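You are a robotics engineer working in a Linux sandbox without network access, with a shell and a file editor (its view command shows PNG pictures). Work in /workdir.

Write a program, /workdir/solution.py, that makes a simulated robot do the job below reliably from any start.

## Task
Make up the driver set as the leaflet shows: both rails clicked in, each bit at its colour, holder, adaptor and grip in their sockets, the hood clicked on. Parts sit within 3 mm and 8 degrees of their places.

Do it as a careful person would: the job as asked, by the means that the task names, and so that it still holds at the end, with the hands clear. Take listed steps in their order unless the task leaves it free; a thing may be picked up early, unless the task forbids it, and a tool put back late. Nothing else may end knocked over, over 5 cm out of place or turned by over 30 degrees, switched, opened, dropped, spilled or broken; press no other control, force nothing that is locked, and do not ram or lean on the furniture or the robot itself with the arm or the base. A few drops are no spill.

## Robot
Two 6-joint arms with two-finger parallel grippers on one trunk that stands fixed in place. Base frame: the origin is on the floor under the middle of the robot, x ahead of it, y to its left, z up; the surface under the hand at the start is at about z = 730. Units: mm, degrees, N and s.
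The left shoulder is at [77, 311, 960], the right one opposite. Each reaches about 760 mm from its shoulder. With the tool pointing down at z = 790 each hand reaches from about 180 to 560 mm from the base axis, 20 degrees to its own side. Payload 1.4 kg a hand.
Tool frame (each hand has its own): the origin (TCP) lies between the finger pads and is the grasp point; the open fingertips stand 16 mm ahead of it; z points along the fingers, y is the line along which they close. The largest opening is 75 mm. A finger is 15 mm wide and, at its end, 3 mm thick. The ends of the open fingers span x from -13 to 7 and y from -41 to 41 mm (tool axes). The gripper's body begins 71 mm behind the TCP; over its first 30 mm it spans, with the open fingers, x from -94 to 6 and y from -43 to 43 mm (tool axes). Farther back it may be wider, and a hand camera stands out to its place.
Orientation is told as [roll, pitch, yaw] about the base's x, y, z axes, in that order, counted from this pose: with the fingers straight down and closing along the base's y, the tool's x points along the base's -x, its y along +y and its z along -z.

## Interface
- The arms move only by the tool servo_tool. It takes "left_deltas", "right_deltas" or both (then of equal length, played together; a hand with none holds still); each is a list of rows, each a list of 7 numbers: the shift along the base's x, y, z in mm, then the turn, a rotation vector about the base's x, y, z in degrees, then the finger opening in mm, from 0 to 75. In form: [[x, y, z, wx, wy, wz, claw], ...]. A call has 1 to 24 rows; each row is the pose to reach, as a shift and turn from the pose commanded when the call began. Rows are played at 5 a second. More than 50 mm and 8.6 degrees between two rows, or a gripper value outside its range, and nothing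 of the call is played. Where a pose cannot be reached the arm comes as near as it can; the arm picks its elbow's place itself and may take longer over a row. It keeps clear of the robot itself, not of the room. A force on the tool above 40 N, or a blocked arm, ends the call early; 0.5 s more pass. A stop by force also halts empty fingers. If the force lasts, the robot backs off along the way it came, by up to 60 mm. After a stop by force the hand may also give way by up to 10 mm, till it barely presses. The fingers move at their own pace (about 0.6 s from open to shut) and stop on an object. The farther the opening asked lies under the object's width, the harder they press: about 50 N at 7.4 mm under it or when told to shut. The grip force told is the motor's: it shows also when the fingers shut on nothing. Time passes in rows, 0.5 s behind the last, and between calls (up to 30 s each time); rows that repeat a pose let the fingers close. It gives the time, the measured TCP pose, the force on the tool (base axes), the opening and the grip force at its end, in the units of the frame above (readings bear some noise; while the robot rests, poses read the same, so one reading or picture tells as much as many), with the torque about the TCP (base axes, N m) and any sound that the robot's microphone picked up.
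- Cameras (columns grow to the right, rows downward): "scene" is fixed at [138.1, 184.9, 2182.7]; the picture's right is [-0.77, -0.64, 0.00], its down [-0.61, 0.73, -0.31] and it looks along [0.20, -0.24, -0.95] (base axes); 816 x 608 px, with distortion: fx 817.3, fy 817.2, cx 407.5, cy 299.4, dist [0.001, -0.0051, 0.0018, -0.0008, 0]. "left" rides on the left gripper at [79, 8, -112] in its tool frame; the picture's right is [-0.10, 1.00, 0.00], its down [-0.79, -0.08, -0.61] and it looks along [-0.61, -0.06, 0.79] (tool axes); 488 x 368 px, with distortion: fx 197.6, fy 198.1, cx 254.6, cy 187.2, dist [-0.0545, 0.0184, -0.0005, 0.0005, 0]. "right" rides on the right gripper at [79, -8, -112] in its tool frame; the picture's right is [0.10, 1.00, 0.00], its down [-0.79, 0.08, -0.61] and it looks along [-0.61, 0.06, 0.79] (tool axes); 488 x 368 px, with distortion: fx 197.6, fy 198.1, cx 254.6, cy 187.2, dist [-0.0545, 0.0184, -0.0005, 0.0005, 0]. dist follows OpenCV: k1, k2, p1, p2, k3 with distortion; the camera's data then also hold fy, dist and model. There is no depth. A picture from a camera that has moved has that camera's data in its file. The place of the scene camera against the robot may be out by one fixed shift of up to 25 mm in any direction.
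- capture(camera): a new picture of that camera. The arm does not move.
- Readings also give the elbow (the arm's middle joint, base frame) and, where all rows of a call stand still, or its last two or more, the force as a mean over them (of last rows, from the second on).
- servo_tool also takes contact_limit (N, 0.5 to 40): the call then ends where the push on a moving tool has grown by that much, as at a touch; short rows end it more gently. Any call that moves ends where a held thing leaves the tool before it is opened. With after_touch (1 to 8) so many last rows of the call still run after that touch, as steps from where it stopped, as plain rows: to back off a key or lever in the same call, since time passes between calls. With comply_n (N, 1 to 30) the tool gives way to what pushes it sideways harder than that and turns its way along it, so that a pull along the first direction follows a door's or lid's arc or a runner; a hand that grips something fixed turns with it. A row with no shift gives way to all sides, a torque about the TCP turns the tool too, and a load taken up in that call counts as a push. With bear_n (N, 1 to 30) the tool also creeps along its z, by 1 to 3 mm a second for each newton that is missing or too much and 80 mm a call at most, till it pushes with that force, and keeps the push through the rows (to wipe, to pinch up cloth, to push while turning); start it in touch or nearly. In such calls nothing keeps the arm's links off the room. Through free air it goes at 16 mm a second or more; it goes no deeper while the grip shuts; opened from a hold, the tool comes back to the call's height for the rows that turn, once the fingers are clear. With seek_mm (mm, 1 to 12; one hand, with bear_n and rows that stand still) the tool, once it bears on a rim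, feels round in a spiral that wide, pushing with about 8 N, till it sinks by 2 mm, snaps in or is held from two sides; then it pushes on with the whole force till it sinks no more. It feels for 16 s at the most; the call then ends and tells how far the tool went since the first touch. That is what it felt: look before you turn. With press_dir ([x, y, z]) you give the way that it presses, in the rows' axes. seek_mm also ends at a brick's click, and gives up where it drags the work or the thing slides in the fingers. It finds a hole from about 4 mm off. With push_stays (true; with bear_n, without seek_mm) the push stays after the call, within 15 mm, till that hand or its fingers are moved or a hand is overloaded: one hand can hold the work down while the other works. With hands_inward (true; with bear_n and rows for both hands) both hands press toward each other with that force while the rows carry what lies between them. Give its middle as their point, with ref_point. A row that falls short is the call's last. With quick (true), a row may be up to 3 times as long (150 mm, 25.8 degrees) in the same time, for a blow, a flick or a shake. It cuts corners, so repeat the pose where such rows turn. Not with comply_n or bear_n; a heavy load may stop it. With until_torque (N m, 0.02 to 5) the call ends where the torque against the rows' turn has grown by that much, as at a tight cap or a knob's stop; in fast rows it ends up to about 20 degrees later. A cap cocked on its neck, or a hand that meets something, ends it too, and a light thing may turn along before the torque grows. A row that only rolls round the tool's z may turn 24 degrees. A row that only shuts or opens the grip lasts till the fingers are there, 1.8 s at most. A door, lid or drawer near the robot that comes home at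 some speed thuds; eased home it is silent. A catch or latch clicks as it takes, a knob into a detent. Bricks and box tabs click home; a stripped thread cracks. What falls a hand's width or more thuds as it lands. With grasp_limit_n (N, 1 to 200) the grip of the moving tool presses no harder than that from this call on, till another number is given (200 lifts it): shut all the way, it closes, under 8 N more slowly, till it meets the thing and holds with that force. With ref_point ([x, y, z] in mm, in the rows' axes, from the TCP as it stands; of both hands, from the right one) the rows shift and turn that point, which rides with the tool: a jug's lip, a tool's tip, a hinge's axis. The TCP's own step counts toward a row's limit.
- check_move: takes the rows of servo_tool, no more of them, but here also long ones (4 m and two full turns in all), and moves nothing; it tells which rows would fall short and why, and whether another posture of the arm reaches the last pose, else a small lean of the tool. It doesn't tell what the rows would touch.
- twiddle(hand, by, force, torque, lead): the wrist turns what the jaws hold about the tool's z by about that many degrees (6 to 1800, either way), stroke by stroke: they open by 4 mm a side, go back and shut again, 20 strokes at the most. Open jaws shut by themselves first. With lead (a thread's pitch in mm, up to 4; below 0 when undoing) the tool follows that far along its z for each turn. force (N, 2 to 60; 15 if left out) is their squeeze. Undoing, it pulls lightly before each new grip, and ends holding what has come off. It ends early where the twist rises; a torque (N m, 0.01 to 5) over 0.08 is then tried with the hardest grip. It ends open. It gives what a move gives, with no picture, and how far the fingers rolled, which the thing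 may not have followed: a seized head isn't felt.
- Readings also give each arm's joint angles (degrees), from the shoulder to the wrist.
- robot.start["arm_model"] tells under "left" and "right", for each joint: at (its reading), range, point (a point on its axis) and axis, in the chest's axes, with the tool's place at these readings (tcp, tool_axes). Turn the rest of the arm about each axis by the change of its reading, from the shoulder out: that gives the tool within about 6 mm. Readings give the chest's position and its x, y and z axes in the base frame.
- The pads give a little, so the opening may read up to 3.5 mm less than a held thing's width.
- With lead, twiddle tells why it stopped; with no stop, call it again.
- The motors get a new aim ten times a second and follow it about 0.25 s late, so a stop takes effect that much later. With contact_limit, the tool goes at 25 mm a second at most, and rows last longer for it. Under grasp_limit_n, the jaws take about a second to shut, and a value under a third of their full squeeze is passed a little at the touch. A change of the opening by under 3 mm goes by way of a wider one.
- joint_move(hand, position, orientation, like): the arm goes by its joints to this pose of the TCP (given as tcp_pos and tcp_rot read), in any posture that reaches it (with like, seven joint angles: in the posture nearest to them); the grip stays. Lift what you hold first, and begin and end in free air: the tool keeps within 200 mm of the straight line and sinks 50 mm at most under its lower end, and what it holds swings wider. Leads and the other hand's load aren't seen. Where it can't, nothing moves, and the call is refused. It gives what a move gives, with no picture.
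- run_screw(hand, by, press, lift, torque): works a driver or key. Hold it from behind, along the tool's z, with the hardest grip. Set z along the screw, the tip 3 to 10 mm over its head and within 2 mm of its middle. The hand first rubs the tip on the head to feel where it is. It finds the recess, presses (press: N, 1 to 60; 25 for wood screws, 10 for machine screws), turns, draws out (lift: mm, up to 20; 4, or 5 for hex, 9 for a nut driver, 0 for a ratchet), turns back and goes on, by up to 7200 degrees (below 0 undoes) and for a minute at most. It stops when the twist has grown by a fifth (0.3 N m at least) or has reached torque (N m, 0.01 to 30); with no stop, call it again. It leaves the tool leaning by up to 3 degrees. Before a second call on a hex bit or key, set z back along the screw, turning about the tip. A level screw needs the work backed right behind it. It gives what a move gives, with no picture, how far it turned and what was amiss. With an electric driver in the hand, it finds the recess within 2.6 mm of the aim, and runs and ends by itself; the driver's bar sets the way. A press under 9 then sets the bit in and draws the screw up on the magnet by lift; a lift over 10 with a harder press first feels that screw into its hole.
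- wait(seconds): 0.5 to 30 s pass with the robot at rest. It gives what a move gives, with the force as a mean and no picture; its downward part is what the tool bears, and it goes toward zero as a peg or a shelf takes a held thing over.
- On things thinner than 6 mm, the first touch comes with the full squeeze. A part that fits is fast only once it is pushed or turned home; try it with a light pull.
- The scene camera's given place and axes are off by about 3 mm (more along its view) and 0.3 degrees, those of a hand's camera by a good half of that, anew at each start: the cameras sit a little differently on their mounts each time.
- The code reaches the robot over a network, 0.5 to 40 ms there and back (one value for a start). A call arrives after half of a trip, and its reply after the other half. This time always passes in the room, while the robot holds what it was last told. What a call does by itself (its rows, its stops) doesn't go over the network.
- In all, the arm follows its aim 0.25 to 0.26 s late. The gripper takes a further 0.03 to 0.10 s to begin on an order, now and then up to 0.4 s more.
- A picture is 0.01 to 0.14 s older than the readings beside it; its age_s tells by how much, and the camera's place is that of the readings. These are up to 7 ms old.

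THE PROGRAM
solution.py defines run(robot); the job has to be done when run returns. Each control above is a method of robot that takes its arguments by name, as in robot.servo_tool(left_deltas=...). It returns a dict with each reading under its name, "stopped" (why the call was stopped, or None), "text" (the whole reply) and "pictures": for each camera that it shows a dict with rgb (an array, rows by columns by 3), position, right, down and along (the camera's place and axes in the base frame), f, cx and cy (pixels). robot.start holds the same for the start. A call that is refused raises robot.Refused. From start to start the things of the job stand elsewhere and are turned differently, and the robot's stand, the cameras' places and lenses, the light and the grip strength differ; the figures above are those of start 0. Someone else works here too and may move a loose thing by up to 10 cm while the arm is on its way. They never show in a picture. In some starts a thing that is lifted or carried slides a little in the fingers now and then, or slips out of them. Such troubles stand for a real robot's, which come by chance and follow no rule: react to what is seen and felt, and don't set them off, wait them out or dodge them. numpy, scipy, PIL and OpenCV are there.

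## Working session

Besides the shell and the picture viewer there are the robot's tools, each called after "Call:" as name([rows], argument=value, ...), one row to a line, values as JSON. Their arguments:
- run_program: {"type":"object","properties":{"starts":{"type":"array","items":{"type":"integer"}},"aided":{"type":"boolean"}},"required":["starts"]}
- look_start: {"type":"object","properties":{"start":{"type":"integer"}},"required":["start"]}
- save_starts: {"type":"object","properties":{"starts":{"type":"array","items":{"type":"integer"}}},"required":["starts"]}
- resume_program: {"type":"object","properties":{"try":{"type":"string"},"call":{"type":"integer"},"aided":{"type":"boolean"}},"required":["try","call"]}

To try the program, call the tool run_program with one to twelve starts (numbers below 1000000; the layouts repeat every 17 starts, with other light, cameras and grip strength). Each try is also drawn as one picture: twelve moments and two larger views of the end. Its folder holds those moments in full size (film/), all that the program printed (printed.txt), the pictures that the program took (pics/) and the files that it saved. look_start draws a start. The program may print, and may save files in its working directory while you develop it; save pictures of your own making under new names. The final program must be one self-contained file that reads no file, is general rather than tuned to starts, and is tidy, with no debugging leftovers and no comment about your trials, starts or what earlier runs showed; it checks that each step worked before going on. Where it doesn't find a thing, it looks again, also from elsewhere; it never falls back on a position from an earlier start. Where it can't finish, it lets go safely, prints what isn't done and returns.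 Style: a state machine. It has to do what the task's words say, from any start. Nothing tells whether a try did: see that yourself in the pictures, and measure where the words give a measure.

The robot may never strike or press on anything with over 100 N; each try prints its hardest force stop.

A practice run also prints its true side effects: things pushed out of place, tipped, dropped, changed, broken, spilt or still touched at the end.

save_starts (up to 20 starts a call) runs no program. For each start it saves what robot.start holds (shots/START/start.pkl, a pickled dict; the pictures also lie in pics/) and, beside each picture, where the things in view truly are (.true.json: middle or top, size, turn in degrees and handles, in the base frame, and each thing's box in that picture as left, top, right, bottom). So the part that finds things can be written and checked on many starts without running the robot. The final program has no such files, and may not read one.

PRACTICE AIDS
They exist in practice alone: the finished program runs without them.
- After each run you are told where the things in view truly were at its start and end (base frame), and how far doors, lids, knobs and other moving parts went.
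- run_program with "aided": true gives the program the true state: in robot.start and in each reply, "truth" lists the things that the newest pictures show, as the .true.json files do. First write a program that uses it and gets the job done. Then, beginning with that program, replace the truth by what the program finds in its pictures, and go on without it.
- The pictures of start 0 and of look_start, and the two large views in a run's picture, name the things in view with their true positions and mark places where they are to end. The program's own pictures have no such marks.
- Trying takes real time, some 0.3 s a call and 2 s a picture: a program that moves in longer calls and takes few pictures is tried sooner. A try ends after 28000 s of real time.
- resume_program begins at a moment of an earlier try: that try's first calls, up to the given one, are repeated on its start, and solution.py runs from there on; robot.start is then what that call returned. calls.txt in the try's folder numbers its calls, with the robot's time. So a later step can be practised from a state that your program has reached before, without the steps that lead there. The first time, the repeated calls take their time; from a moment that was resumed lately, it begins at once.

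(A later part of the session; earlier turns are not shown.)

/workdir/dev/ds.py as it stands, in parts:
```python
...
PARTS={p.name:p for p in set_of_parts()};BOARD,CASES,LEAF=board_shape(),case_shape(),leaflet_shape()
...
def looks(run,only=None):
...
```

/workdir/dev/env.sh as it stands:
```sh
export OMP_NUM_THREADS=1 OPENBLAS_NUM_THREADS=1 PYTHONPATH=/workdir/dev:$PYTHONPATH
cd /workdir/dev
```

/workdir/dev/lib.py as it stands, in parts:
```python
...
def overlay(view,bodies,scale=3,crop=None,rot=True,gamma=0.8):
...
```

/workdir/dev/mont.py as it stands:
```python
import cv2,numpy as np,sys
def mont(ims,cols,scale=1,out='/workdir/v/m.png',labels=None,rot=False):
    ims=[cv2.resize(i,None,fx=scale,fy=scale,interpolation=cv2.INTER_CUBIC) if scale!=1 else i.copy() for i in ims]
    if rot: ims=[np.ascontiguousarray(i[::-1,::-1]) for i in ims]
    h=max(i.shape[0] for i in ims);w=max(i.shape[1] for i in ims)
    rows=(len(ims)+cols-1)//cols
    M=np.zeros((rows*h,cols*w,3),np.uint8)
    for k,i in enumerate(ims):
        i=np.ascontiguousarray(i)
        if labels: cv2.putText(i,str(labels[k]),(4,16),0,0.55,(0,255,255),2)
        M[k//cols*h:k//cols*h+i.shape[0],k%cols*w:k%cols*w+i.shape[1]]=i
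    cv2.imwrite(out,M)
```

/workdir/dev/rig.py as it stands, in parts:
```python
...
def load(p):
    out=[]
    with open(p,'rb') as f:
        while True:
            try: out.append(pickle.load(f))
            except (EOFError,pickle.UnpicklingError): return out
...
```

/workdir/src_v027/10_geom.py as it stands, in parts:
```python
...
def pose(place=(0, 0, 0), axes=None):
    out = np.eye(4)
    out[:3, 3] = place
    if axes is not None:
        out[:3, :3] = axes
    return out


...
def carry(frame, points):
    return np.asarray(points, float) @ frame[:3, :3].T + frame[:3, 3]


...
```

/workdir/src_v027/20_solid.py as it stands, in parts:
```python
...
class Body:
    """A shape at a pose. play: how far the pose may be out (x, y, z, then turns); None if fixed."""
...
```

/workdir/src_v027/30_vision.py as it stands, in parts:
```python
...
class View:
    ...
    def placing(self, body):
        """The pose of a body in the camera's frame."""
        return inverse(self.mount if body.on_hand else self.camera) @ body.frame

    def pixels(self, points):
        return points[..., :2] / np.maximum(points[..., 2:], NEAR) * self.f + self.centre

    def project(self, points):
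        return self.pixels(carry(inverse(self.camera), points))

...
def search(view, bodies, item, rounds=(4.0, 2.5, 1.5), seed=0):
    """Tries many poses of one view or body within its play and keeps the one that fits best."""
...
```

```bash
cd /workdir; cat src/36_finder.py
```

```text
# ---------------------------------------------------------------------------------------------
# Finding parts: first by colours that nothing known explains, then by their edges.
# ---------------------------------------------------------------------------------------------

SIGHT, CLOSE_SIGHT = 300.0, 250.0           # how far off a part is made out on open ground, and among other things
WORK_WIDTH = 490.0                          # to either side of the board's middle; other things stand beyond
LEANING_PLAY = np.array([2, 2, 1, 3, 3, 3])
LENIENT = np.float32([0.7, 0.55, 0.55, 0.55])       # a part's colours are less sure than the background's


def tones(colours):
    """Colours as brightness and tint, scaled so that 1 is a plain difference."""
    colours = np.float32(colours) + 10
    total = colours.sum(-1, keepdims=True)
    return np.concatenate([np.log(total) / 0.4, colours / total / 0.035], -1)


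def apart(these, those):
    gap = these - those
    return np.sqrt(np.einsum("...c,...c->...", gap, gap))


def colour_gain(view, bodies):
    """How the camera renders each colour, told by the board's wood."""
    grid = lattice(*(range(0, size, 6) for size in view.valid.shape[::-1]))[None]
    wood = view.inside(grid) & (np.abs(view.cast(bodies, grid)[0] - WOOD) < 1).all(-1)
    return np.median(view.read(grid)[wood], axis=0) / WOOD if wood.sum() > 30 else np.ones(3)


def presence(view, bodies, body, gain):
    """How much more the picture's colours are those of a body than those of what lies behind it."""
    pixels = view.project(carry(body.frame, body.shape.cloud))
    grid = lattice(*np.linspace(pixels.min(0), pixels.max(0), 25).T)[None]
    own, _, owner, trust = view.cast(bodies + [body], grid)
    mine = (owner == len(bodies)) & view.inside(grid) & (trust > 0.12)
    shown, own, behind = (tones(colours[mine]) for colours in (view.read(grid) / gain, own, view.cast(bodies, grid)[0]))
    return np.sum(apart(shown, behind).clip(0, 3) - apart(shown * LENIENT, own * LENIENT).clip(0, 3)) / (len(own) + 1)


class Finder:
    """What one view shows besides the known bodies, of which the board is the first."""

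    def __init__(self, view, bodies, ground):
        self.view, self.bodies, self.ground, self.top = view, list(bodies), ground, bodies[0].frame[2, 3]
        self.holes = bodies[0].frame @ level_poses([hole + (0,) for hole in RACK_HOLES + STAND_HOLES], [-90])
        rows, columns = view.valid.shape
        self.grid = np.stack(np.meshgrid(np.arange(0, columns, 2.0), np.arange(0, rows, 2.0)), -1)
        drawn, _, owner, _ = view.cast(bodies, self.grid)
        soft = cv2.GaussianBlur(view.image, (0, 0), 0.7)
        coarse, valid = soft[::2, ::2], view.valid[::2, ::2]
        gain = colour_gain(view, bodies)
        table = valid & (owner < 0) & (apart(tones(coarse / gain), tones(UNKNOWN)) < 2)
        if table.sum() > 300:
            drawn[owner < 0] = np.median(coarse[table], axis=0) / gain
        self.tones, self.unlikes = tones(soft / gain), {}
        self.odd = apart(self.tones, tones(cv2.medianBlur(np.uint8(soft), 61) / gain))
        expected = tones(np.pad(drawn.repeat(2, 0).repeat(2, 1), ((2, 2), (2, 2), (0, 0)), "edge"))
        for down, right in itertools.product((0, 2, 4), repeat=2):
            self.odd = np.minimum(self.odd, apart(self.tones, expected[down:down + rows, right:right + columns]))
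        self.open = view.valid & ~self.widened(np.isin(owner, [k for k, body in enumerate(bodies) if body.on_hand]))
        self.odd[self.widened(np.isin(owner, [k for k, body in enumerate(bodies)
                                              if isinstance(body, Part) and body.shape.bulk == body.shape.pieces]))] = 0
        self.known = Edges(view, bodies, 2.0)
        offset, alike = self.known.match(view, 2.0)
        self.confirmed = (alike > 0.6) & (np.abs(offset) < 1.2)
        explained = np.zeros((rows, columns), np.uint8)
        explained[tuple(np.round(self.known.pixels[self.confirmed]).astype(int).T[::-1])] = 1
        self.rest = copy.copy(view)         # the view without the edges that are explained
        self.rest.blurred = {1.5: view.slopes(1.5) * (1 - cv2.dilate(explained, np.ones((5, 5))))[..., None]}

    def widened(self, mask):
        """A mask on the coarse grid, as one on the picture with a small rim."""
        rows, columns = self.view.valid.shape
        return cv2.dilate(np.uint8(mask), np.ones((3, 3))).repeat(2, 0).repeat(2, 1)[:rows, :columns] > 0

    def unlike(self, colour):
        if tuple(colour) not in self.unlikes:
            self.unlikes[tuple(colour)] = apart(self.tones * LENIENT, tones(colour) * LENIENT).clip(0.6)
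        return self.unlikes[tuple(colour)]

    def speaks_for(self, piece):
        """How much each pixel speaks for this piece. A thin red one shows only as a line of its tint."""
        if np.ptp(piece.corners, axis=0).min() < 2.5:
            line = cv2.morphologyEx(self.tones[..., 1] - self.tones[..., 2], cv2.MORPH_TOPHAT, np.ones((7, 7)))
            return cv2.dilate(3 * line * (self.odd > 0.25) - 1, np.ones((3, 3)))
        return np.minimum(self.odd, 2.5) - np.minimum(self.unlike(piece.colours[0]), self.unlike(piece.colours[-1]))

    def evidence(self, part):
        """Points inside the part, their pieces and weights, and each piece's picture of what speaks for it."""
        pieces = [piece for piece in part.shape.pieces if piece.trust > 0.5 and np.ptp(piece.corners, axis=0).min() > 1]
        samples = [piece.samples() for piece in pieces]
        which = np.repeat(np.arange(len(pieces)), [len(points) for points in samples])
        weights = np.array([1.0 + (np.ptp(piece.corners, axis=0)[:2].min() > 11) for piece in pieces])[which]
        maps = np.clip([self.speaks_for(piece) for piece in pieces], -1, 1.5) * self.open
        return np.vstack(samples), which, weights / weights.sum(), maps

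    def likeness(self, evidence, frames):
        """How well the colours fit the part at each frame, as far as it is in sight."""
        points, which, weights, maps = evidence
        pixels = self.view.pixels(carry_each(inverse(self.view.camera) @ frames, points))
        at = np.clip(pixels + 0.5, 0, np.float32(self.open.shape[::-1]) - 1).astype(np.int32)
        return maps[which, at[..., 1], at[..., 0]] @ weights / (self.open[at[..., 1], at[..., 0]] @ weights).clip(0.6)

    def guesses(self, part, evidence, floors):
        """The part in each of its rests at each pixel that has its colours."""
        points, which, weights, maps = evidence
        main = np.bincount(which, weights).argmax()
        anchor = points[which == main].mean(0)
        strength = cv2.blur(maps[main].clip(0), (5, 5))[::2, ::2]
        rays = self.view.ground(self.grid, self.top + anchor[2] / 2) - self.view.camera[:3, 3]
        strength[(np.linalg.norm(rays, axis=-1) > SIGHT + 25) | (rays @ self.view.camera[:3, 2] < 0)] = 0
        pixels = self.grid[strength > max(0.15, np.sort(strength, axis=None)[-600])]
        for (rest, headings), (floor, within) in itertools.product(part.rests, floors):
            held = carry(rest, anchor)
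            places = self.view.ground(pixels, self.top + floor + held[2]) - EZ * held[2]
            places = places[(np.abs(self.ground.under(places) - self.top - floor) < within)
                            & (np.abs(places[:, 1] - self.bodies[0].frame[1, 3]) < WORK_WIDTH)]
            for some in np.array_split(places, len(places) * len(headings) // 4000 + 1) if len(places) else []:
                yield level_poses(some, headings) @ shifted(rest, -held * (1, 1, 0))

    @staticmethod
    def around(part, frame, count, shift, spin):
        """Poses spread evenly about this one: shifted on the floor, along and across, and turned if that shows."""
        centre, shows = carry(frame, part.middle), np.ptp(part.rests[0][1]) > 0 or frame[2, 2] < 0.9
        steps = (2 * qmc.Halton(3, scramble=False).random(count) - 1) * (*np.broadcast_to(shift, 2), spin * shows)
        turns = pose(centre) @ level_poses([(0, 0, 0)], steps[:, 2]) @ pose(-centre)
        return shifted(turns @ frame, steps * (1, 1, 0) @ turn(EZ * azimuth(frame[:, 0])).T)

    def leaning(self, part, frame):
        """The poses near this one in which the part would lean on uneven ground and that fit the edges best."""
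        trial = Body(part.outline, frame)
        for count, shift, spin in ((110, 13, 14), (50, 4, 5)):
            level = nudged(trial.frame, np.r_[0, 0, 0, np.degrees(np.cross(trial.frame[:3, :3] @ frame[2, :3], EZ))])
            laid = np.array([self.ground.laid(part, some) for some in self.around(part, level, count, shift, spin)])
            laid = laid[laid[:, 2, :3] @ frame[2, :3] < 0.999]
            if not len(laid):
                return []
            trial.frame = laid[len(laid) // 2]
            sweep(self.rest, [trial], trial, np.concatenate([self.around(part, some, 20, shift / 4, spin / 4) for some in laid]), 1.5)
        return part.doubles(trial.frame)

    def drop(self, part, frame):
        """How far this pose is from one in which the part would rest."""
        return np.abs(np.diff(carry_each(np.array([frame, self.ground.laid(part, frame)]), part.shape.cloud)[..., 2], axis=0)).mean()

    def settle(self, part, start, evidence, in_hole=False, askew=False):
        """Fits the part from this pose and tells the merit of the fit."""
        trial = Body(part.shape, start, LEANING_PLAY if askew else part.resting_play(start, 0.7 if in_hole else 3, 6))
        scene = [body.backdrop() for body in self.bodies] + [trial]
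        if not in_hole:
            search(self.view, scene, trial, rounds=(2.0, 1.2))
        fit([self.view], scene, (2.5, 1.5))
        if askew and trial.match > 0.5:     # one view leaves its depth open: it is where it would rest
            ray = unit(carry(trial.frame, part.middle) - self.view.camera[:3, 3])
            trial.frame = min((shifted(trial.frame, ray * depth) for depth in range(-9, 16, 3)),
                              key=lambda frame: self.drop(part, frame))
            fit([self.view], scene, (2.5, 1.5))
        cloud, trial.centre = carry(trial.frame, part.shape.cloud), carry(trial.frame, part.middle)
        trial.in_hole, trial.askew, trial.rivals = in_hole, askew, []
        trial.among = not in_hole and self.ground.under(cloud[cloud[:, 2] < cloud[:, 2].min() + 5]).max() > self.top + 4
        trial.colour = self.likeness(evidence, trial.frame[None])[0]
        drop = 0 if in_hole else self.drop(part, trial.frame)
        oddity = 0.08 * askew + 0.05 * (1 - start[2, 2]) + np.clip((drop - 1.5) / 10, 0, 0.45)
        trial.merit = trial.match + min(len(evidence[0]) / 50, 0.5) * np.clip(trial.colour, in_hole - 1, 1) - oddity
        trial.rank = trial.merit + 0.3 * np.log1p(trial.seen * trial.match) - 0.3 * askew
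        trial.credible = self.credible(part, trial)
        return trial

    def credible(self, part, trial):
        """Whether the fit is good, near and in plain sight, and the edges that it would hide are hidden indeed."""
        cloud = carry(trial.frame, part.shape.cloud)
        pixels = np.clip(self.view.project(cloud) + 0.5, 0, np.array(self.open.shape[::-1]) - 1).astype(int)
        trial.sight = self.open[pixels[:, 1], pixels[:, 0]].mean()
        reach = length(cloud.mean(0) - self.view.camera[:3, 3])
        hidden = np.all([self.view.cast([trial], self.known.pixels + side * self.known.across)[2] == 0
                         for side in (-2, 2)], axis=0) if len(self.confirmed) else []
        trial.through = 0 if trial.in_hole else self.confirmed[hidden].sum() / (np.sum(hidden) + 4 + trial.seen / 10)
        trial.reach = reach  #D
        if trial.among and (trial.through > 0.25 or reach > CLOSE_SIGHT or trial.seen < 20):
            return False
        return (trial.sight > 0.7 and (trial.through < 0.35 or trial.match > 0.8 or trial.merit > 1.1)
                and reach < SIGHT and trial.seen > 8 and trial.match > 0.25 + min(trial.seen, 100) / 300 and trial.merit > 0.7)

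    def in_holes(self, part):
        """The best fit of a part in the holes of the racks."""
        if not part.lead_in:
            return None
        evidence, near = self.evidence(part), self.view.inside(self.view.project(self.holes[:, :3, 3]))
        scores = np.where(near, self.likeness(evidence, self.holes), -9)
        enough = 0.2 if len(evidence[0]) > 15 else -2           # few points tell nothing against it
        trials = [self.settle(part, hole, evidence, True) for hole in self.holes[scores > enough]]
        return max((trial for trial in trials if trial.credible), key=lambda trial: trial.merit, default=None)

    def candidates(self, part, evidence, anywhere):
        """Poses at the places that have the part's colours, with a score for colours and edges."""
        batches = list(self.guesses(part, evidence, [(-BOARD_THICK, 2), (0, 4)] + [(9, 6)] * anywhere))
        if not batches:
            return
        frames, scores = np.concatenate(batches), np.concatenate([self.likeness(evidence, some) for some in batches])
        centres, others = carry_each(frames, [part.middle])[:, 0], [body.backdrop() for body in self.bodies[:2]]
        for _ in range(50 if anywhere else 20):
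            k = scores.argmax()
            if scores[k] < 0.12:
                break
            trial = Body(part.outline, frames[k])
            for count, shift, spin in part.sweeps:
                edges = sweep(self.rest, others + [trial], trial, self.around(part, trial.frame, count, shift, spin), 1.5)
            yield edges + 0.25 * min(self.likeness(evidence, trial.frame[None])[0], 1), trial.frame
            alike = (np.abs(frames[:, 2, 2] - frames[k, 2, 2]) < 0.5) | isinstance(part, Block)
            scores[alike & (np.linalg.norm(centres - centres[k], axis=1) < 14)] = -1

    def fits_on_floors(self, part, evidence, anywhere):
        """Fits from the best candidates; near uneven ground also askew."""
        ranked = sorted(self.candidates(part, evidence, anywhere), key=lambda pair: -pair[0])
        centres = carry_each(np.reshape([frame for _, frame in ranked], (-1, 4, 4)), [part.middle])
        twins = np.tril(np.linalg.norm(centres - centres[:, 0], axis=2) < 4, -1).any(1)
        for score, frame in list(itertools.compress(ranked, ~twins))[:6 if anywhere else 3]:
            if score < 0.6 * ranked[0][0]:
                break
            trials = [self.settle(part, start, evidence) for start in part.doubles(frame)]
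            cloud = carry(frame, part.shape.cloud)
            floor = cloud[:, 2].min()
            around = self.ground.under(cloud[cloud[:, 2] < floor + 5, None] + lattice((-8, 0, 8), (-8, 0, 8), [0]))
            if np.abs(around - floor).max() > 4 and 0.3 < max(trial.match for trial in trials) < 0.85:
                trials += [self.settle(part, start, evidence, askew=True) for start in self.leaning(part, frame)]
            yield from trials

    def on_floors(self, part, anywhere=False):
        """The best fit of a part on the table or the board, or also on what stands there.
        Its rivals, the poses that fit nearly as well, are tried first in the next view, each with its handicap."""
        if part.racked and not anywhere:
            return None
        evidence = self.evidence(part)
        trials = [self.settle(part, frame, evidence, askew=askew) for frame, askew, _ in part.rivals]
        for trial, (*_, handicap) in zip(trials, part.rivals):
            trial.rank += (0.6 - handicap) / 2
        if not any(trial.credible and trial.match > 0.68 and not trial.askew for trial in trials):
            trials += self.fits_on_floors(part, evidence, anywhere)
        trials.sort(key=lambda trial: -trial.rank)
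        best = next((trial for trial in trials if trial.credible and (anywhere or not trial.among)), None)
        near = [trial for trial in trials if best and length(trial.centre - best.centre) < 30]
        if not near or (near[0] is not best and length(step_between(near[0].frame, best.frame)) > 8):
            return None
        if isinstance(part, Peg) and trials[0].rank > near[0].rank + 0.25:
            return None
        for trial in near:
            if trial.rank > best.rank - 0.6 and len(best.rivals) < 8 and all(
                    length(step_between(trial.frame, rival[0])) > 8 for rival in best.rivals):
                best.rivals.append((trial.frame, trial.askew, best.rank - trial.rank))
        return best

    def assign(self, parts, sought=None):
        """The parts that this view shows, each with its fit. The surest has the first claim to a place."""
        parts = list(parts)
        for spot in (self.in_holes, lambda part: self.on_floors(part, part is sought)):
            fits = {part: spot(part) for part in parts}
            while any(fits.values()):
                part = max((part for part in fits if fits[part]),
                           key=lambda part: fits[part].merit - part.refuted_at(fits[part].centre))
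                best = fits.pop(part)
                parts.remove(part)
                yield part, best
                covered = self.widened(self.view.cast([best], self.grid)[2] == 0)
                self.odd[covered] = 0
                self.bodies.append(best)
                self.holes = self.holes[np.linalg.norm(self.holes[:, :3, 3] - best.frame[:3, 3], axis=1) > 4]
                for other, trial in fits.items():
                    if trial and covered[self.widened(self.view.cast([trial], self.grid)[2] == 0)].any():
                        fits[other] = spot(other)
```

```bash
. /workdir/dev/env.sh; cat > cr.py <<'EOF'
# cr.py RUN '[calls]' partname scale half : raw | overlay crops around a part
from ds import *
run,ks,name,sc,h=sys.argv[1],eval(sys.argv[2]),sys.argv[3],float(sys.argv[4]),int(sys.argv[5])
ims=[];L=[]
for s,v,B,K,T in looks(run,ks):
    P=[(p,k) for p,k in zip(s['parts'],K) if p[0]==name]
    if P:
        p,k=max(P,key=lambda x:x[0][2]);c=v.pixels(carry(v.placing(k),PARTS[name].middle))
    else:
        f=[f for n,f,t in T if n==name][-1];c=v.project(carry(f,PARTS[name].middle))
    c=np.clip(c,h,np.array(v.valid.shape[::-1])-h-1).astype(int);crop=(c[0]-h,c[1]-h,c[0]+h,c[1]+h)
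    ims+=[overlay(v,[Body(BOARD,pose((0,0,-1e4)))],sc,crop),overlay(v,B+K,sc,crop)];L+=[s['n']]*2
mont(ims,int(sys.argv[6]) if len(sys.argv)>6 else 4,1,'/workdir/v/a.png',L)
EOF
grep -n "def overlay" -A14 lib.py | head -30; python3 cr.py 028_start32 '[350,364,491,497,511,519,522,536]' 'white bit' 3 50
```

```text
7:def overlay(view,bodies,scale=3,crop=None,rot=True,gamma=0.8):
8-    im=(255*(view.image/255)**gamma).astype(np.uint8)[:,:,::-1]
9-    im=cv2.resize(im,None,fx=scale,fy=scale,interpolation=cv2.INTER_CUBIC)
10-    e=Edges(view,bodies)
11-    if len(e.local):
12-        off,al=e.match(view,2.)
13-        for p,o,a in zip(e.pixels,off,al):
14-            c=(0,255,0) if a>.55 and abs(o)<.5 else (0,255,255) if a>.55 and abs(o)<1 else (0,0,255)
15-            cv2.circle(im,tuple(np.round(((p+.5)*scale-.5)*4).astype(int)),4,c,-1,cv2.LINE_AA,2)
16-    if crop is not None:
17-        x0,y0,x1,y1=[max(0,int(v*scale)) for v in crop];im=im[y0:y1,x0:x1]
18-    return np.ascontiguousarray(im[::-1,::-1] if rot else im)
```

View /workdir/v/a.png

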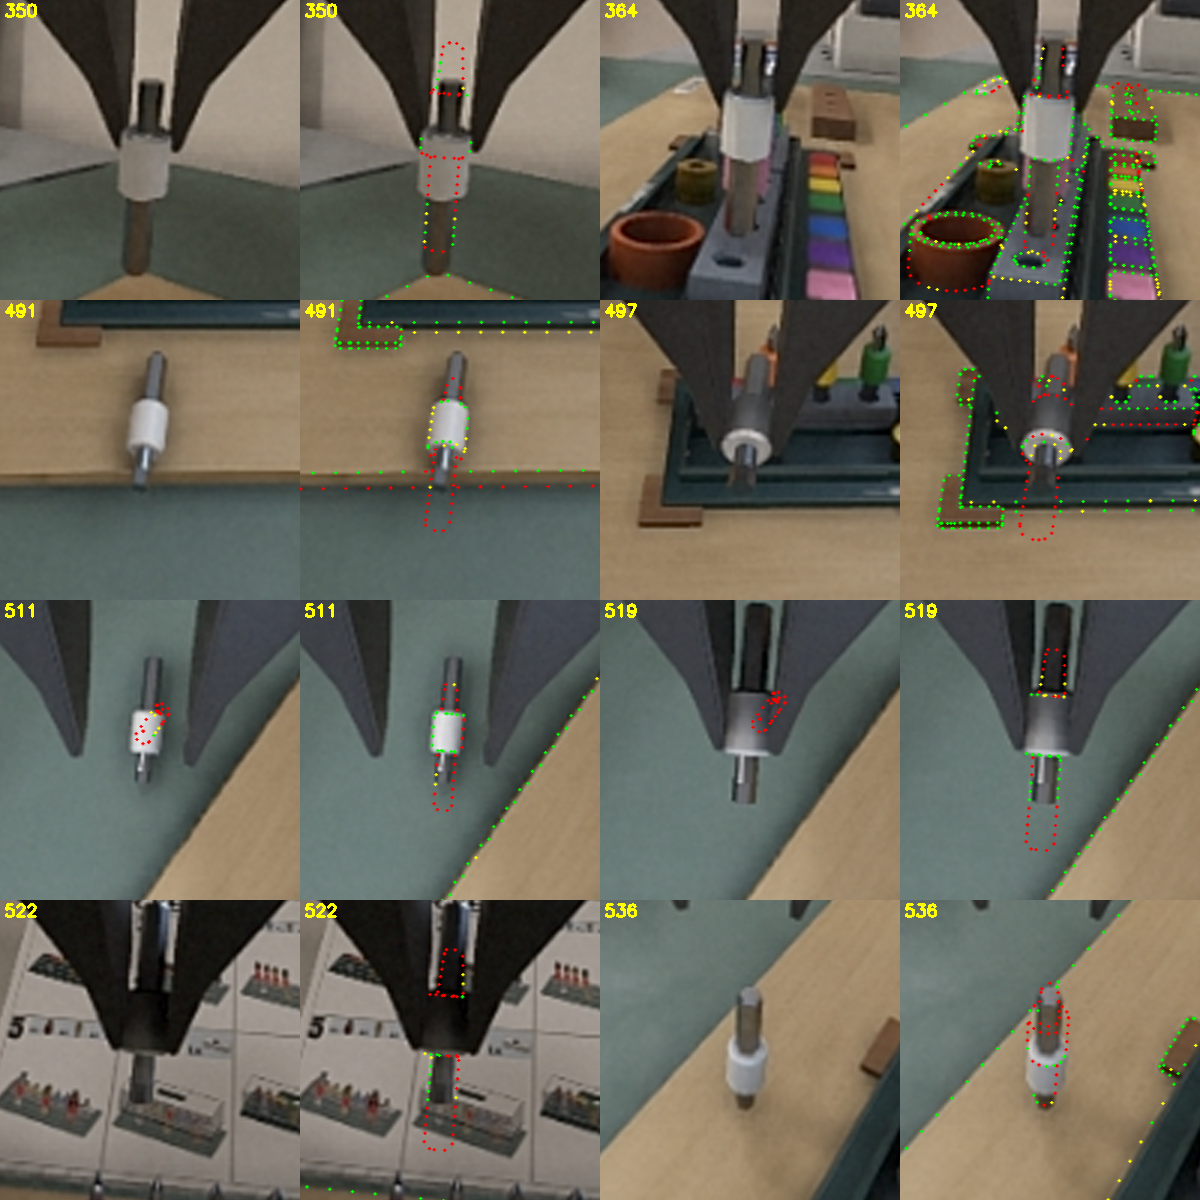

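```bash
cd /workdir; for r in runs/0[12]*_start*; do [ -f $r/out.txt ] || continue; awk -v r=${r##*/} '$2 ~ /^[A-Z_]+$/ && $2!="SETBACK" && $2!="RECOVER" && $2!="END" {st=$2" "$3} /held thing left|jaws are empty/ {if ($1-last>6) printf "%s@%s %s %s row%s | ", r,$1,st,($3=="stopped"?"left":"empty"),$6; last=$1} END {print r, "calls", $1}' $r/out.txt; done | awk '{n=$NF; if (n>150 || /\|/) print}' | cut -c1-260
```

```text
010_start11 calls after
010_start16 calls after
010_start6 calls after
010_start9 calls 
011_start13 calls after
011_start4 calls after
012_start1 calls camera
012_start18 calls camera
012_start27 calls DROP
012_start7 calls DROP
015_start0@56 GRASP rail empty rowempty | 015_start0@104 GRASP rail empty rowempty | 015_start0 calls 2396
015_start1 calls 768
016_start0 calls 537
016_start1@495 GRASP adaptor empty rowempty | 016_start1 calls 495
016_start9 calls 247
019_start3 calls [
020_start0 calls 749
020_start1 calls 821
020_start4 calls 1077
020_start8@130 GRASP rail empty rowempty | 020_start8@146 GRASP rail empty rowempty | 020_start8 calls 635
020_start9 calls 691
021_start12 calls 818
021_start13 calls 679
021_start14@55 GRASP rail empty rowempty | 021_start14@126 GRASP rail empty rowempty | 021_start14 calls 254
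021_start15@45 GRASP rail empty rowempty | 021_start15 calls 104
021_start5 calls 584
021_start7 calls 599
021_start8 calls 199
021_start9 calls 457
022_start15@77 GRASP rail empty rowempty | 022_start15 calls 172
022_start31 calls 173
022_start8 calls 172
023_start10 calls 478
023_start11 calls 424
023_start12@53 GRASP rail left row9 | 023_start12 calls 75
023_start16 calls 661
023_start2 calls 595
023_start3@56 GRASP rail empty rowempty | 023_start3 calls 470
023_start6 calls 498
024_start14@38 GRASP rail empty rowempty | 024_start14 calls 122
024_start15@67 GRASP rail empty rowempty | 024_start15 calls 122
024_start29@94 GRASP rail left row12 | 024_start29 calls 128
025_start65@82 GRASP rail left row13 | 025_start65 calls 82
026_start65@81 GRASP rail left row14 | 026_start65 calls 81
028_start0@591 GRASP hood left row5 | 028_start0 calls 617
028_start21 calls 551
028_start22@538 GRASP hood left row12 | 028_start22 calls 906
028_start24 calls 593
028_start25 calls 522
028_start30 calls 488
028_start31 calls 510
028_start32@80 GRASP rail empty rowempty | 028_start32@102 SET_DOWN rail left row8 | 028_start32 calls 612
028_start46@79 SET_DOWN rail left row11 | 028_start46 calls 516
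028_start65 calls 563
```

```bash
. /workdir/dev/env.sh; cat > t64.py <<'EOF'
from lib import *
from rig import load
for run,n in eval(sys.argv[1]):
    C=load(f'/workdir/runs/{run}/calls.pkl')
    for k in range(n-3,n+3):
        c=C[k];o=c[2]
        side='left' if 'left_deltas' in c[1] else 'right' if 'right_deltas' in c[1] else None
        if side: print(run,k,'t',o['t'],len(c[1][side+'_deltas']),np.round(c[1][side+'_deltas'][-1][:3]),o[side+'_tcp_pos'],o[side+'_opening'],o.get(side+'_finger_force'),o.get('heard',''),(o['stopped'] or '')[:20])
EOF
python3 t64.py "[('028_start46',79),('028_start32',102),('028_start22',538),('023_start12',53),('024_start29',94)]"; grep -h "slid" ../runs/02[0-8]_*/out.txt | awk '{gsub(/[][]/,""); k=($4=="bit")?5:4; s=sqrt($k*$k+$(k+2)*$(k+2)); if (s>3) print}' | cut -c1-100 | head -40
```

```text
028_start46 76 t 174.3 24 [-156. -132.    3.] [452.4, 8.4, 839.3] 15.2 53.9  
028_start46 77 t 175.8 5 [-3. -1. -7.] [449.5, 5.3, 837.7] 15.2 54.1  
028_start46 79 t 178.8 12 [ -1.   0. -83.] [450.2, 2.4, 772.8] 0.0 41.2  stopped in row 11 (l
028_start46 81 t 180.2 1 [0. 0. 0.] [450.1, 3.2, 773.4] 0.0 41.5  
028_start32 99 t 272.7 24 [-241.   83.   -9.] [418.3, -76.3, 842.2] 13.3 57.5  
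028_start32 100 t 274.7 7 [-19.   0.  -7.] [401.5, -74.2, 839.7] 13.3 57.2  
028_start32 102 t 277.0 12 [ -0.  -3. -83.] [398.0, -75.8, 779.1] 0.0 44.1  stopped in row 8 (ri
028_start32 104 t 278.5 1 [0. 0. 0.] [396.7, -76.4, 779.2] 0.0 43.9  
028_start22 535 t 845.4 4 [-0.  1.  0.] [576.3, -320.5, 791.2] 71.0 0.0  
028_start22 536 t 846.4 2 [ 0. -1. -0.] [576.2, -321.7, 790.9] 71.0 0.0  
028_start22 537 t 847.8 1 [0. 0. 0.] [576.0, -321.5, 790.8] 57.8 51.4  
028_start22 538 t 851.0 12 [ 2. -2. 92.] [574.3, -322.1, 869.3] 0.0 40.2  stopped in row 12 (r
028_start22 540 t 852.4 1 [0. 0. 0.] [575.1, -321.9, 874.6] 0.0 39.4  
023_start12 50 t 115.9 7 [14. -5.  7.] [682.9, 102.8, 765.1] 33.1 0.0  
023_start12 51 t 117.5 5 [-1.  5. 21.] [681.1, 106.3, 763.8] 19.8 0.2  
023_start12 52 t 118.4 1 [0. 0. 0.] [680.8, 105.4, 764.1] 17.7 54.4  
023_start12 53 t 120.6 12 [ 19.  -6. 110.] [677.5, 106.8, 809.1] 0.0 42.4  stopped in row 9 (le
023_start12 55 t 122.1 1 [0. 0. 0.] [677.9, 106.7, 812.9] 0.0 41.3  
024_start29 91 t 217.2 6 [12. -8.  8.] [686.1, 103.0, 765.2] 32.5 0.2  
024_start29 92 t 218.7 5 [ 0.  4. 21.] [684.3, 106.0, 764.0] 19.8 0.5  
024_start29 93 t 219.4 1 [0. 0. 0.] [684.6, 106.3, 764.3] 17.7 52.8  
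024_start29 94 t 222.9 12 [ 21.  -8. 110.] [682.9, 105.8, 840.6] 0.0 41.7  stopped in row 12 (l
024_start29 96 t 224.3 1 [0. 0. 0.] [683.0, 105.6, 840.6] 0.0 41.7  
661 slid hood -2.3 -0.85 -6.1 0.89 0.04 0.01 0.36 0.85
707 slid hood 1.12 -0.22 3.3 0.34 -0.14 0.03 0.54 0.74
707 slid hood -2.8 0.17 -2.1 -0.28 -3.2 -0.03 0.74 0.89
616 slid adaptor 11.5 -0.09 20.5 -0.05 -0.00 0.03 0.38 0.50
779 slid hood -1.37 -0.21 -3.9 0.21 0.09 -0.15 0.39 0.50
976 slid hood 1.6 0.36 4.0 0.14 -0.08 -0.05 0.54 0.67
39 slid rail -1.9 -0.24 -3.8 -0.17 -0.04 -0.20 0.20 0.82
587 slid adaptor 11.5 0.03 19.4 0.01 -0.00 -0.01 0.29 0.53
306 slid purple bit 11.4 -0.00 21.3 -0.03 -0.00 0.01 0.43 0.81
421 slid adaptor 11.2 0.01 19.0 0.01 -0.00 -0.01 0.47 0.62
488 slid hood 1.9 -0.00 -3.2 -0.04 0.23 0.21 0.55 0.71
510 slid hood -2.3 0.04 3.4 0.09 -0.03 0.01 0.71 0.86
599 slid hood 2.2 -0.07 -2.6 -0.00 0.73 -0.02 0.63 0.78
490 slid hood -1.25 0.42 -3.4 -0.18 -0.01 0.40 0.46 0.68 173.00 160.00
58 slid rail 0.95 -0.08 -3.6 0.01 -0.01 0.21 0.62 0.77 81.00 83.00
157 slid rail -0.37 0.44 -3.9 0.01 1.9 0.52 0.40 0.67 177.00 180.00
39 slid rail -5.3 0.05 -5.8 -0.09 0.02 -0.14 0.16 0.55 86.00 78.00
44 slid rail -10.0 0.26 -14.7 0.07 0.01 -0.11 0.23 0.65 52.00 45.00
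71 slid rail -1.5 -0.06 -3.9 0.02 -0.01 0.37 0.61 0.77 78.00 68.00
99 slid rail 2.5 -0.47 7.1 -0.19 -0.01 -0.28 0.30 0.57 73.00 74.00
616 slid hood -3.5 -0.37 8.3 -0.45 -0.53 -0.20 0.22 0.48 188.00 184.00
83 slid rail -0.15 0.36 4.5 0.17 0.68 0.13 0.37 0.61 145.00 148.00
72 slid rail -0.50 -0.12 3.0 -0.21 0.06 -0.20 0.49 0.79 144.00 141.00
88 slid rail 4.2 -0.07 4.4 0.03 0.08 -0.13 0.24 0.67 100.00 104.00
106 slid rail -2.2 -0.05 4.5 -0.05 0.08 0.02 0.48 0.66 194.00 183.00
101 slid rail 0.33 -0.00 4.5 -0.11 -0.87 -0.25 0.24 0.46 123.00 131.00
462 slid adaptor 6.1 -0.03 10.5 -0.01 -0.01 0.00 0.17 0.46 29.10 22.00
48 slid rail 3.7 -0.09 4.8 -0.03 2.7 -0.04 0.29 0.59 32.00 33.00
126 slid rail -2.2 -0.04 3.0 -0.06 -0.05 0.19 0.65 0.77 141.00 136.00
350 slid white bit 7.2 0.19 6.3 -0.01 -0.00 0.01 0.36 0.72 40.40 41.00
541 slid white bit 3.4 0.18 9.5 0.09 0.01 -0.03 0.33 0.66 34.80 32.80
```

```bash
cd /workdir; cat > dev/t65.py <<'EOF'
import sys,glob,re,numpy as np
for d in sorted(glob.glob('/workdir/runs/%s_start*'%sys.argv[1])):
    out=[];cur=None
    for l in open(d+'/out.txt'):
        w=l.split()
        if len(w)>2 and w[1]=='GRASP': cur=[w[0],w[2][:4],0,0,1];out.append(cur)
        if len(w)>2 and w[1]=='pick': pk=w[3]+w[4].replace('t0','')
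        if len(w)>2 and w[1]=='shut': cur[1]+=':'+pk
        m=re.search(r'held ([\d.]+) TRUE-EST \[(.*)\] tilt (\d+)/(\d+)',l)
        if m and cur:
            e=np.linalg.norm([float(x) for x in m[2].split()]);cur[2]=max(cur[2],e);cur[3]=max(cur[3],abs(int(m[3])-int(m[4])));cur[4]=min(cur[4],float(m[1]))
    print(d.split('_')[-1],len(out),' | '.join('%s %s e%.1f a%d m%.2f'%tuple(c) for c in out if c[2]>3 or c[3]>3))
EOF
python3 dev/t65.py 028; python3 dev/t65.py 023
```

```text
start0 18 72 rail:l41t21 e7.6 a5 m0.24
start21 15 460 grip:l-32 e4.0 a1 m0.34 | 522 hood:l20 e3.1 a0 m0.47
start22 18 90 rail:l-11t-25 e6.6 a7 m0.48 | 545 hood:l9t-7 e5.5 a8 m0.08
start24 18 86 rail:l19t-21 e5.6 a8 m0.24
start25 18 78 rail:l35t-28 e8.2 a2 m0.15
start30 15 313 pink:l39 e4.5 a1 m0.47
start31 18 29 rail:l40t-34 e5.8 a1 m0.29 | 112 rail:l20t-14 e3.3 a3 m0.65
start32 16 86 rail:l20t28 e4.1 a0 m0.55 | 340 whit:l49 e9.1 a12 m0.36 | 491 whit:l15 e12.7 a0 m0.38 | 511 whit:l-32 e11.9 a180 m0.21 | 536 whit:l19 e10.8 a180 m0.33
start46 16 472 hood:l35 e3.6 a1 m0.46
start65 18 96 rail:l40t-34 e5.8 a1 m0.36
start10 15 452 hood:l28 e3.2 a1 m0.41
start11 14 
start12 1 
start14 0 
start16 16 439 hood:l20t-8 e7.4 a9 m0.12
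start2 16 267 blue:l29 e3.3 a0 m0.28
start3 17 
start6 15 
```

```bash
. /workdir/dev/env.sh; cat t19.py; echo ------; cat t16.py; echo -----; cat rig.py; grep -c DROP ../runs/012_start*/out.txt; cat ../src/32_relief.py
```

```text
from ds import *
rows=[];t0=time.time();N=0
for run in eval(sys.argv[1]):
    for s,v,B,K,T in looks(run):
        F=Finder(v,B,Relief(B[0],B[:3]));op=F.open.copy();P=set_of_parts();got=[];N+=1
        for p,t in F.assign(P):
            c=carry(t.frame,p.middle);E=[(length(c-carry(f,p.middle)),k) for k,(n,f,_) in enumerate(T) if n==p.name];e,k=min(E)
            up=T[k][2].get('tilt',0);ang=angle_between(t.frame[:3,2],EZ)
            if e<8: got.append(k)
            rows.append(dict(run=run,n=s['n'],name=p.name,e=e,ang=abs(ang-up),colour=t.colour,match=t.match,seen=t.seen,sight=t.sight,d=length(c-v.camera[:3,3]),askew=t.askew,frame=t.frame,through=t.through,hole=t.in_hole,px=v.project(c),up=t.frame[2,2]))
        for k,(n,f,_) in enumerate(T):
            c=carry(f,PARTS[n].middle);px=v.project(carry(f,PARTS[n].shape.cloud))
            if k not in got and v.inside(px).all() and op[tuple(px.T[::-1].astype(int))].mean()>.85 and length(c-v.camera[:3,3])<295: rows.append(dict(run=run,n=s['n'],name=n,e=None,d=length(c-v.camera[:3,3])))
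pickle.dump(rows,open(f'/workdir/v/det{sys.argv[2]}.pkl','wb'));print((time.time()-t0)/N)
------
from lib import *
rows=sum([pickle.load(open(f'/workdir/v/det{k}.pkl','rb')) for k in(0,1)],[])
f=lambda r:'%d/%d/t%d/n%d/d%d%s%s%s'%(100*r['colour'],100*r['match'],100*r['through'],r['seen'],r['d'],'A'*int(r['askew']),'H'*int(r['hole']),'L'*int(r['up']<.7))
m=lambda r:r['match']+.5*min(r['colour'],1)
for n in dict.fromkeys(sorted(r['name'] for r in rows)):
    R=[r for r in rows if r['name']==n];g=[r for r in R if r['e'] is not None and r['e']<8 and r['ang']<30];b=[r for r in R if r['e'] is not None and not(r['e']<8 and r['ang']<30)]
    print(n,'hit',len(g),'e%.1f/%.1f'%(np.median([r['e'] for r in g]),max(r['e'] for r in g)) if g else '','missed',[r['run'][9:]+':%d'%r['n'] for r in R if r['e'] is None][:8],'worst',*[f(r) for r in sorted(g,key=m)[:4]],'\n     FALSE',len(b),*[f(r)+'(%s:%d e%d)'%(r['run'][9:],r['n'],r['e']) for r in sorted(b,key=m)[::-1][:4]])
-----
# development only: a robot wrapper that logs all calls, and one that plays them back
import pickle,os,time
class Rig:
    def __init__(s,robot):
        s.robot=robot;s.start=robot.start;s.Refused=robot.Refused;s.last=dict(robot.start);s.f=open('calls.pkl','wb');s.n=0
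        pickle.dump(('start',{},dict(robot.start)),s.f)
    def __getattr__(s,name):
        if name.startswith('__') or name=='replay': raise AttributeError(name)
        def call(**kw):
            s.n+=1;t0=time.time()
            try: o=getattr(s.robot,name)(**kw)
            except s.Refused as e:
                pickle.dump((name,kw,{'refused':str(e)}),s.f);s.f.flush();raise
            s.last=dict(o);s.last['real']=time.time()-t0;pickle.dump((name,kw,s.last),s.f);s.f.flush();return o
        return call
def load(p):
    out=[]
    with open(p,'rb') as f:
        while True:
            try: out.append(pickle.load(f))
            except (EOFError,pickle.UnpicklingError): return out
class Halt(BaseException): pass
class Replay:
    replay=True
    class Refused(Exception): pass
    def __init__(s,run,stop=10**9): s.C=load(f'/workdir/runs/{run}/calls.pkl');s.start=s.last=s.C[0][2];s.n=0;s.stop=stop
    def __getattr__(s,name):
        if name.startswith('__'): raise AttributeError(name)
        def call(**kw):
            if s.n>=s.stop or s.n+1>=len(s.C): raise Halt('end at %d'%s.n)
            if s.C[s.n+1][0]!=name: raise Halt('diverged at %d: %s, was %s'%(s.n+1,name,s.C[s.n+1][0]))
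            s.n+=1;o=s.last=s.C[s.n][2]
            if 'refused' in o: raise s.Refused(o['refused'])
            return o
        return call
class Resumed:
    "replays the first n calls of a run, then goes live"
    def __init__(s,robot,run,n): s.robot=robot;s.old=Replay(run);s.k=n;s.start=s.old.start;s.Refused=robot.Refused
    def __getattr__(s,name):
        if name.startswith('__'): raise AttributeError(name)
        def call(**kw):
            if s.old.n<s.k:
                try: return getattr(s.old,name)(**kw)
                except s.old.Refused as e: raise s.Refused(str(e))
            return getattr(s.robot,name)(**kw)
        return call
../runs/012_start1/out.txt:0
../runs/012_start18/out.txt:0
../runs/012_start27/out.txt:8
../runs/012_start7/out.txt:8


# ---------------------------------------------------------------------------------------------
# Free room: a map of heights, and the hand as a cloud of points.
# ---------------------------------------------------------------------------------------------

TIP, TIP_HALF, TIP_THICK = 16.2, 7.3, 3.5   # a fingertip: ahead of the TCP, half its width, its thickness
TRUNK = 200.0, 850.0                        # how far forward and how high the robot's stand is kept clear
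MARGINS = ((1, 0.2), (3, 2.5), (9, 8.0), (20, 18.0))        # grades of clearance: sideways, upward


class Relief:
    """How high things stand around the board, as it is and widened by each grade of clearance."""

    def __init__(self, board, bodies):
        self.corner = np.r_[board.frame[:2, 3] - (400, 750), 0]
        self.height = np.full((850, 1500), board.frame[2, 3] - BOARD_THICK, np.float32)
        self.height[:max(int(TRUNK[0] - self.corner[0]), 0)] = TRUNK[1]
        for body in bodies:
            for piece in body.shape.bulk:
                self.add(piece, shifted(body.frame, -self.corner))
        grown, done, self.grades = self.height, 0, []
        for sideways, upward in MARGINS:
            size = (2 * (sideways - done) + 1,) * 2
            grown = cv2.dilate(grown, cv2.getStructuringElement(cv2.MORPH_ELLIPSE if sideways < 10 else 0, size))
            self.grades.append(grown + np.float32(upward))
            done = sideways
        self.grades = np.array(self.grades)

    def add(self, piece, frame):
        corners = carry(frame, piece.corners)
        low = np.clip(np.floor(corners[:, :2].min(0)), 0, self.height.shape).astype(int)
        high = np.clip(np.ceil(corners[:, :2].max(0)) + 1, 0, self.height.shape).astype(int)
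        if (high <= low).any():
            return
        covered = np.zeros(high - low, np.uint8)
        cv2.fillConvexPoly(covered, cv2.convexHull(np.int32((corners[:, 1::-1] - low[::-1]) * 8)), 1, cv2.LINE_8, 3)
        x, y = np.ogrid[low[0]:high[0], low[1]:high[1]]
        top = np.full(covered.shape, corners[:, 2].max())
        for normal, offset in zip(piece.normals @ frame[:3, :3].T, piece.offsets):
            if normal[2] > 0.3:
                top = np.minimum(top, (offset + normal @ frame[:3, 3] - normal[0] * x - normal[1] * y) / normal[2])
        patch = self.height[low[0]:high[0], low[1]:high[1]]
        np.maximum(patch, top, out=patch, where=covered > 0, casting="unsafe")

    def cells(self, points):
        at = np.clip(points[..., :2] - np.float32(self.corner[:2] - 0.5), 0, np.float32(self.height.shape) - 1)
        return at[..., 0].astype(np.int32), at[..., 1].astype(np.int32)

    def under(self, points):
        return self.height[self.cells(points)]

    def touches(self, points, grade):
        """Which points lack the clearance of their grade."""
        return points[..., 2] < self.grades[(grade, *self.cells(points))]

    def laid(self, part, frame):
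        """The pose in which a part comes to rest from this one, lowered and tipped."""
        points, centre = carry(frame, part.shape.skin), carry(frame, part.middle)
        points = points[points[:, 2] < min(centre[2], points[:, 2].min() + 12)]
        rise, to_x, to_y = linprog([1, 0, 0], -np.c_[np.ones(len(points)), points[:, :2] - centre[:2]],
                                   points[:, 2] - self.under(points), bounds=[(None, None), (-0.5, 0.5), (-0.5, 0.5)]).x
        return nudged(pose(centre), np.r_[0, 0, rise, np.degrees([to_y, -to_x, 0])]) @ pose(-centre) @ frame


def hand_cloud():
    """Points on the shut hand, how each moves with the opening, and the grade of clearance it needs."""
    points, sides, grades = [], [], []
    depths, fars, thicks = (-44.5, -12.2, 0, 10, TIP), (-60, -28.3, -17, -8.5, -TIP_HALF), (21.3, 7.3, 5, 3.6, TIP_THICK)
    for side, z in itertools.product((1, -1), (TIP, 12, 7, 2, -4, -12, -22, -33, -44.5)):
        far, thick = np.interp(z, depths, fars), np.interp(z, depths, thicks)
        across = np.linspace(TIP_HALF, far, 4 if z > 0 else 5)
        ring = [(x, side * thick, z) for x in across] + [(x, 0, z) for x in across[[0, -1]]]
        points, sides, grades = points + ring, sides + [side / 2] * len(ring), grades + [int(z < -5)] * len(ring)
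    body = [(x, y, z) for x, y, z in lattice(np.linspace(-94, 8, 6), np.linspace(-46, 46, 5), (-64, -100))
            if abs(y) > 40 or abs(x + 43) > 45]
    body += [(50 * np.cos(a) - 44, 50 * np.sin(a), z) for a, z in lattice(np.arange(8) * np.pi / 4, (-140, -190, -240))]
    body += [(79, 0, -112) + turn(-EY * 37.6) @ corner for corner in lattice((-17, 17), (-25, 0, 25), (-22, 3))]
    body += [(25, 0, -145), (55, 0, -135)]
    return (np.float32(points + body), np.float32(np.outer(sides + [0] * len(body), EY)),
            np.array(grades + [2] * len(body)))


HAND, HAND_SPREAD, HAND_GRADES = hand_cloud()


def hand_at(tools, openings):
    """The hand's cloud at each of these poses and openings."""
    return carry_each(tools, HAND + np.float32(openings).reshape(-1, 1, 1) * HAND_SPREAD)


def upward(tool):
    """The way out of a grasp: as steep as can be in the plane of the pads."""
    return unit(EZ - tool[2, 1] * tool[:3, 1])


def opened(tools, gap):
    """Where a hand with sloping jaws has to be so that its lower finger stays put as they open."""
    return shifted(tools, gap * np.clip(tools[..., 2:3, 1] / 0.25, -1, 1) * tools[..., :3, 1])
```

```bash
. /workdir/dev/env.sh; grep DROP ../runs/012_start27/out.txt ../runs/012_start7/out.txt | cut -c1-200; ls ../runs/012_start27 ../runs/012_start27/pics | head -20; tail -3 ../runs/012_start27/out.txt | cut -c1-300; cat ../src/20_solid.py | sed -n 1,104p
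```

```text
../runs/012_start27/out.txt:DROP red (110, 230) [(array([110., 230.,  25.]), -96.0, 0)] 
../runs/012_start27/out.txt:DROP yellow (-70, 140) [(array([-73., 143.,  25.]), -94.0, 0)] 
../runs/012_start27/out.txt:DROP white (100, 330) [(array([100., 326.,  25.]), -96.0, 0)] 
../runs/012_start27/out.txt:DROP green (0, 30) [(array([-93.,  28.,   6.]), -58.0, 90)] 
../runs/012_start27/out.txt:DROP blue (-130, 250) [(array([-20., 180.,  25.]), -90.0, 0)] 
../runs/012_start27/out.txt:DROP orange (0, 130) [(array([-136.,  265.,   -4.]), 154.0, 90)] 
../runs/012_start27/out.txt:DROP purple (0, -20) [(array([ 40., 220.,  25.]), -93.0, 0)] 
../runs/012_start27/out.txt:DROP pink (40, 70) [(array([ 17., 159.,  15.]), -106.0, 59)] 
../runs/012_start7/out.txt:DROP red (110, 230) [(array([105., 231.,  25.]), -95.0, 0)] 
../runs/012_start7/out.txt:DROP yellow (-70, 140) [(array([-70., 140.,  25.]), -95.0, 0)] 
../runs/012_start7/out.txt:DROP white (100, 330) [(array([ 98., 326.,  25.]), -96.0, 0)] 
../runs/012_start7/out.txt:DROP green (0, 30) [(array([97., 72.,  6.]), 154.0, 90)] 
../runs/012_start7/out.txt:DROP blue (-130, 250) [(array([-115.,  265.,   -4.]), -179.0, 90)] 
../runs/012_start7/out.txt:DROP orange (0, 130) [(array([ -1., 133.,  25.]), -95.0, 0)] 
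../runs/012_start7/out.txt:DROP purple (0, -20) [(array([ -8., -35.,  14.]), 72.0, 87)] 
../runs/012_start7/out.txt:DROP pink (40, 70) [(array([76., 70.,  9.]), -115.0, 77)] 
../runs/012_start27:
calls.pkl
calls.txt
film
film.png
out.txt
pics
printed.txt
shots.pkl
solution.py

../runs/012_start27/pics:
000_left.json
000_left.png
000_right.json
000_right.png
000_scene.json
000_scene.png
003_left.json
003_left.png
closed pink 0.0 [2.8 1.4 0.4] inhand [ -9.99 -73.41  34.56] [-0.34  0.02 -0.94] 0.06
lifted 0.0 [ 0.    0.02  0.02  0.01  0.03 -0.  ] 0.09
DROP pink (40, 70) [(array([ 17., 159.,  15.]), -106.0, 59)] 


# ---------------------------------------------------------------------------------------------
# Solid models: everything is made of convex pieces of one colour each.
# ---------------------------------------------------------------------------------------------

class Piece:
    """A convex solid between two rings of corners, with the colours that its faces show upward and sideways.
    The edges of a piece of trust 0 are not used."""

    def __init__(self, low, high, colour, side=None, trust=1.0):
        low, high = np.asarray(low, float), np.asarray(high, float)
        count = len(low)
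        self.corners = np.vstack([low, high])
        self.trust = trust
        here, ahead = np.arange(count), np.roll(np.arange(count), -1)
        walls = np.cross(high[ahead] - low, high - low[ahead])
        caps = [np.cross(ring - ring.mean(0), ring[ahead] - ring.mean(0)).sum(0) for ring in (low, high)]
        normals = unit(np.vstack([walls, caps]))
        centres = np.vstack([(low + high + low[ahead] + high[ahead]) / 4, low.mean(0), high.mean(0)])
        outward = np.sign(np.sum(normals * (centres - self.corners.mean(0)), axis=1))
        self.normals = normals * outward[:, None]
        self.offsets = np.sum(self.normals * centres, axis=1)
        self.colours = np.array([colour if side is None else side, colour], float)
        self.ends = np.vstack([np.c_[here, ahead], np.c_[here, ahead] + count, np.c_[ahead, ahead + count]])
        self.faces = np.vstack([np.c_[here, np.full(count, count)], np.c_[here, np.full(count, count + 1)],
                                np.c_[here, ahead]])
        self.sharp = np.r_[np.ones(2 * count, bool), np.full(count, count < 9)]

    def samples(self):
        """Points well inside, the more the larger the piece looks."""
        low, high = self.corners.min(0), self.corners.max(0)
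        rim = np.minimum(1.6, (high - low) / 2.1)
        points = low + rim + (high - low - 2 * rim) * qmc.Halton(3, scramble=False).random(120)[1:]
        inside = (points @ self.normals.T < self.offsets - 0.8 * np.abs(self.normals) @ rim).all(1)
        return points[inside][:int(min(np.prod(np.sort(high - low)[1:]) / 14, 40))]


def box(x, y, z, colour, side=None, trust=1.0):
    ring = np.array([(x[0], y[0]), (x[1], y[0]), (x[1], y[1]), (x[0], y[1])], float)
    return Piece(np.c_[ring, [z[0]] * 4], np.c_[ring, [z[1]] * 4], colour, side, trust)


def rod(width, z, colour, side=None, at=(0, 0), trust=1.0):
    """An upright cylinder, or a cone if two widths are given."""
    angles = np.arange(16) * np.pi / 8
    ring = np.c_[np.cos(angles), np.sin(angles)] * 0.5064
    low, high = (np.c_[ring * w + at, [h] * 16] for w, h in zip(np.broadcast_to(width, 2), z))
    return Piece(low, high, colour, side, trust)


def hexagon(flats, z, colour, side=None, at=(0, 0), trust=1.0, corner=0.0):
    """An upright hexagonal prism with a corner in the given direction."""
    angles = np.radians(np.arange(6) * 60 + corner)
    ring = np.c_[np.cos(angles), np.sin(angles)] * flats / np.sqrt(3) + at
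    return Piece(np.c_[ring, [z[0]] * 6], np.c_[ring, [z[1]] * 6], colour, side, trust)


def about(middle, size):
    return middle - size / 2, middle + size / 2


class Shape:
    """Pieces that move together. Clear ones take up room, but do not show."""

    def __init__(self, pieces, clear=()):
        self.pieces, self.bulk = pieces, pieces + list(clear)
        first_face = np.cumsum([0] + [len(p.normals) for p in pieces])
        self.first_corner = np.cumsum([0] + [len(p.corners) for p in pieces])[:-1]
        self.corners = np.vstack([p.corners for p in pieces])
        self.normals = np.vstack([p.normals for p in pieces])
        self.offsets = np.concatenate([p.offsets for p in pieces])
        self.ends = np.vstack([p.corners[p.ends] for p in pieces])
        self.faces = np.vstack([p.faces + first for p, first in zip(pieces, first_face)])
        self.sharp = np.concatenate([p.sharp for p in pieces])
        self.trust = np.concatenate([np.full(len(p.ends), p.trust) for p in pieces])

    def edge_points(self, spacing):
        points = np.vstack([np.linspace(a, b, int(length(b - a) / spacing) + 2)
                            for piece in self.bulk for a, b in piece.corners[piece.ends]])
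        return points[np.unique(np.floor(points / (0.75 * spacing)), axis=0, return_index=True)[1]]

    def cloud(self):
        """Points for finding out what the shape would run into."""
        return self.edge_points(8.0)

    def skin(self):
        """Closer points, for finding out how it would lie."""
        return self.edge_points(2.0)


class Body:
    """A shape at a pose. play: how far the pose may be out (x, y, z, then turns); None if fixed."""

    def __init__(self, shape, frame, play=None, on_hand=False, used=True):
        self.shape, self.frame, self.play, self.on_hand, self.used = shape, frame, play, on_hand, used
        self.seen = self.match = 0.0
        self.spread = None

    def backdrop(self):
        """A stand-in that only hides what lies behind it."""
        return Body(self.shape, self.frame, None, self.on_hand, False)
```

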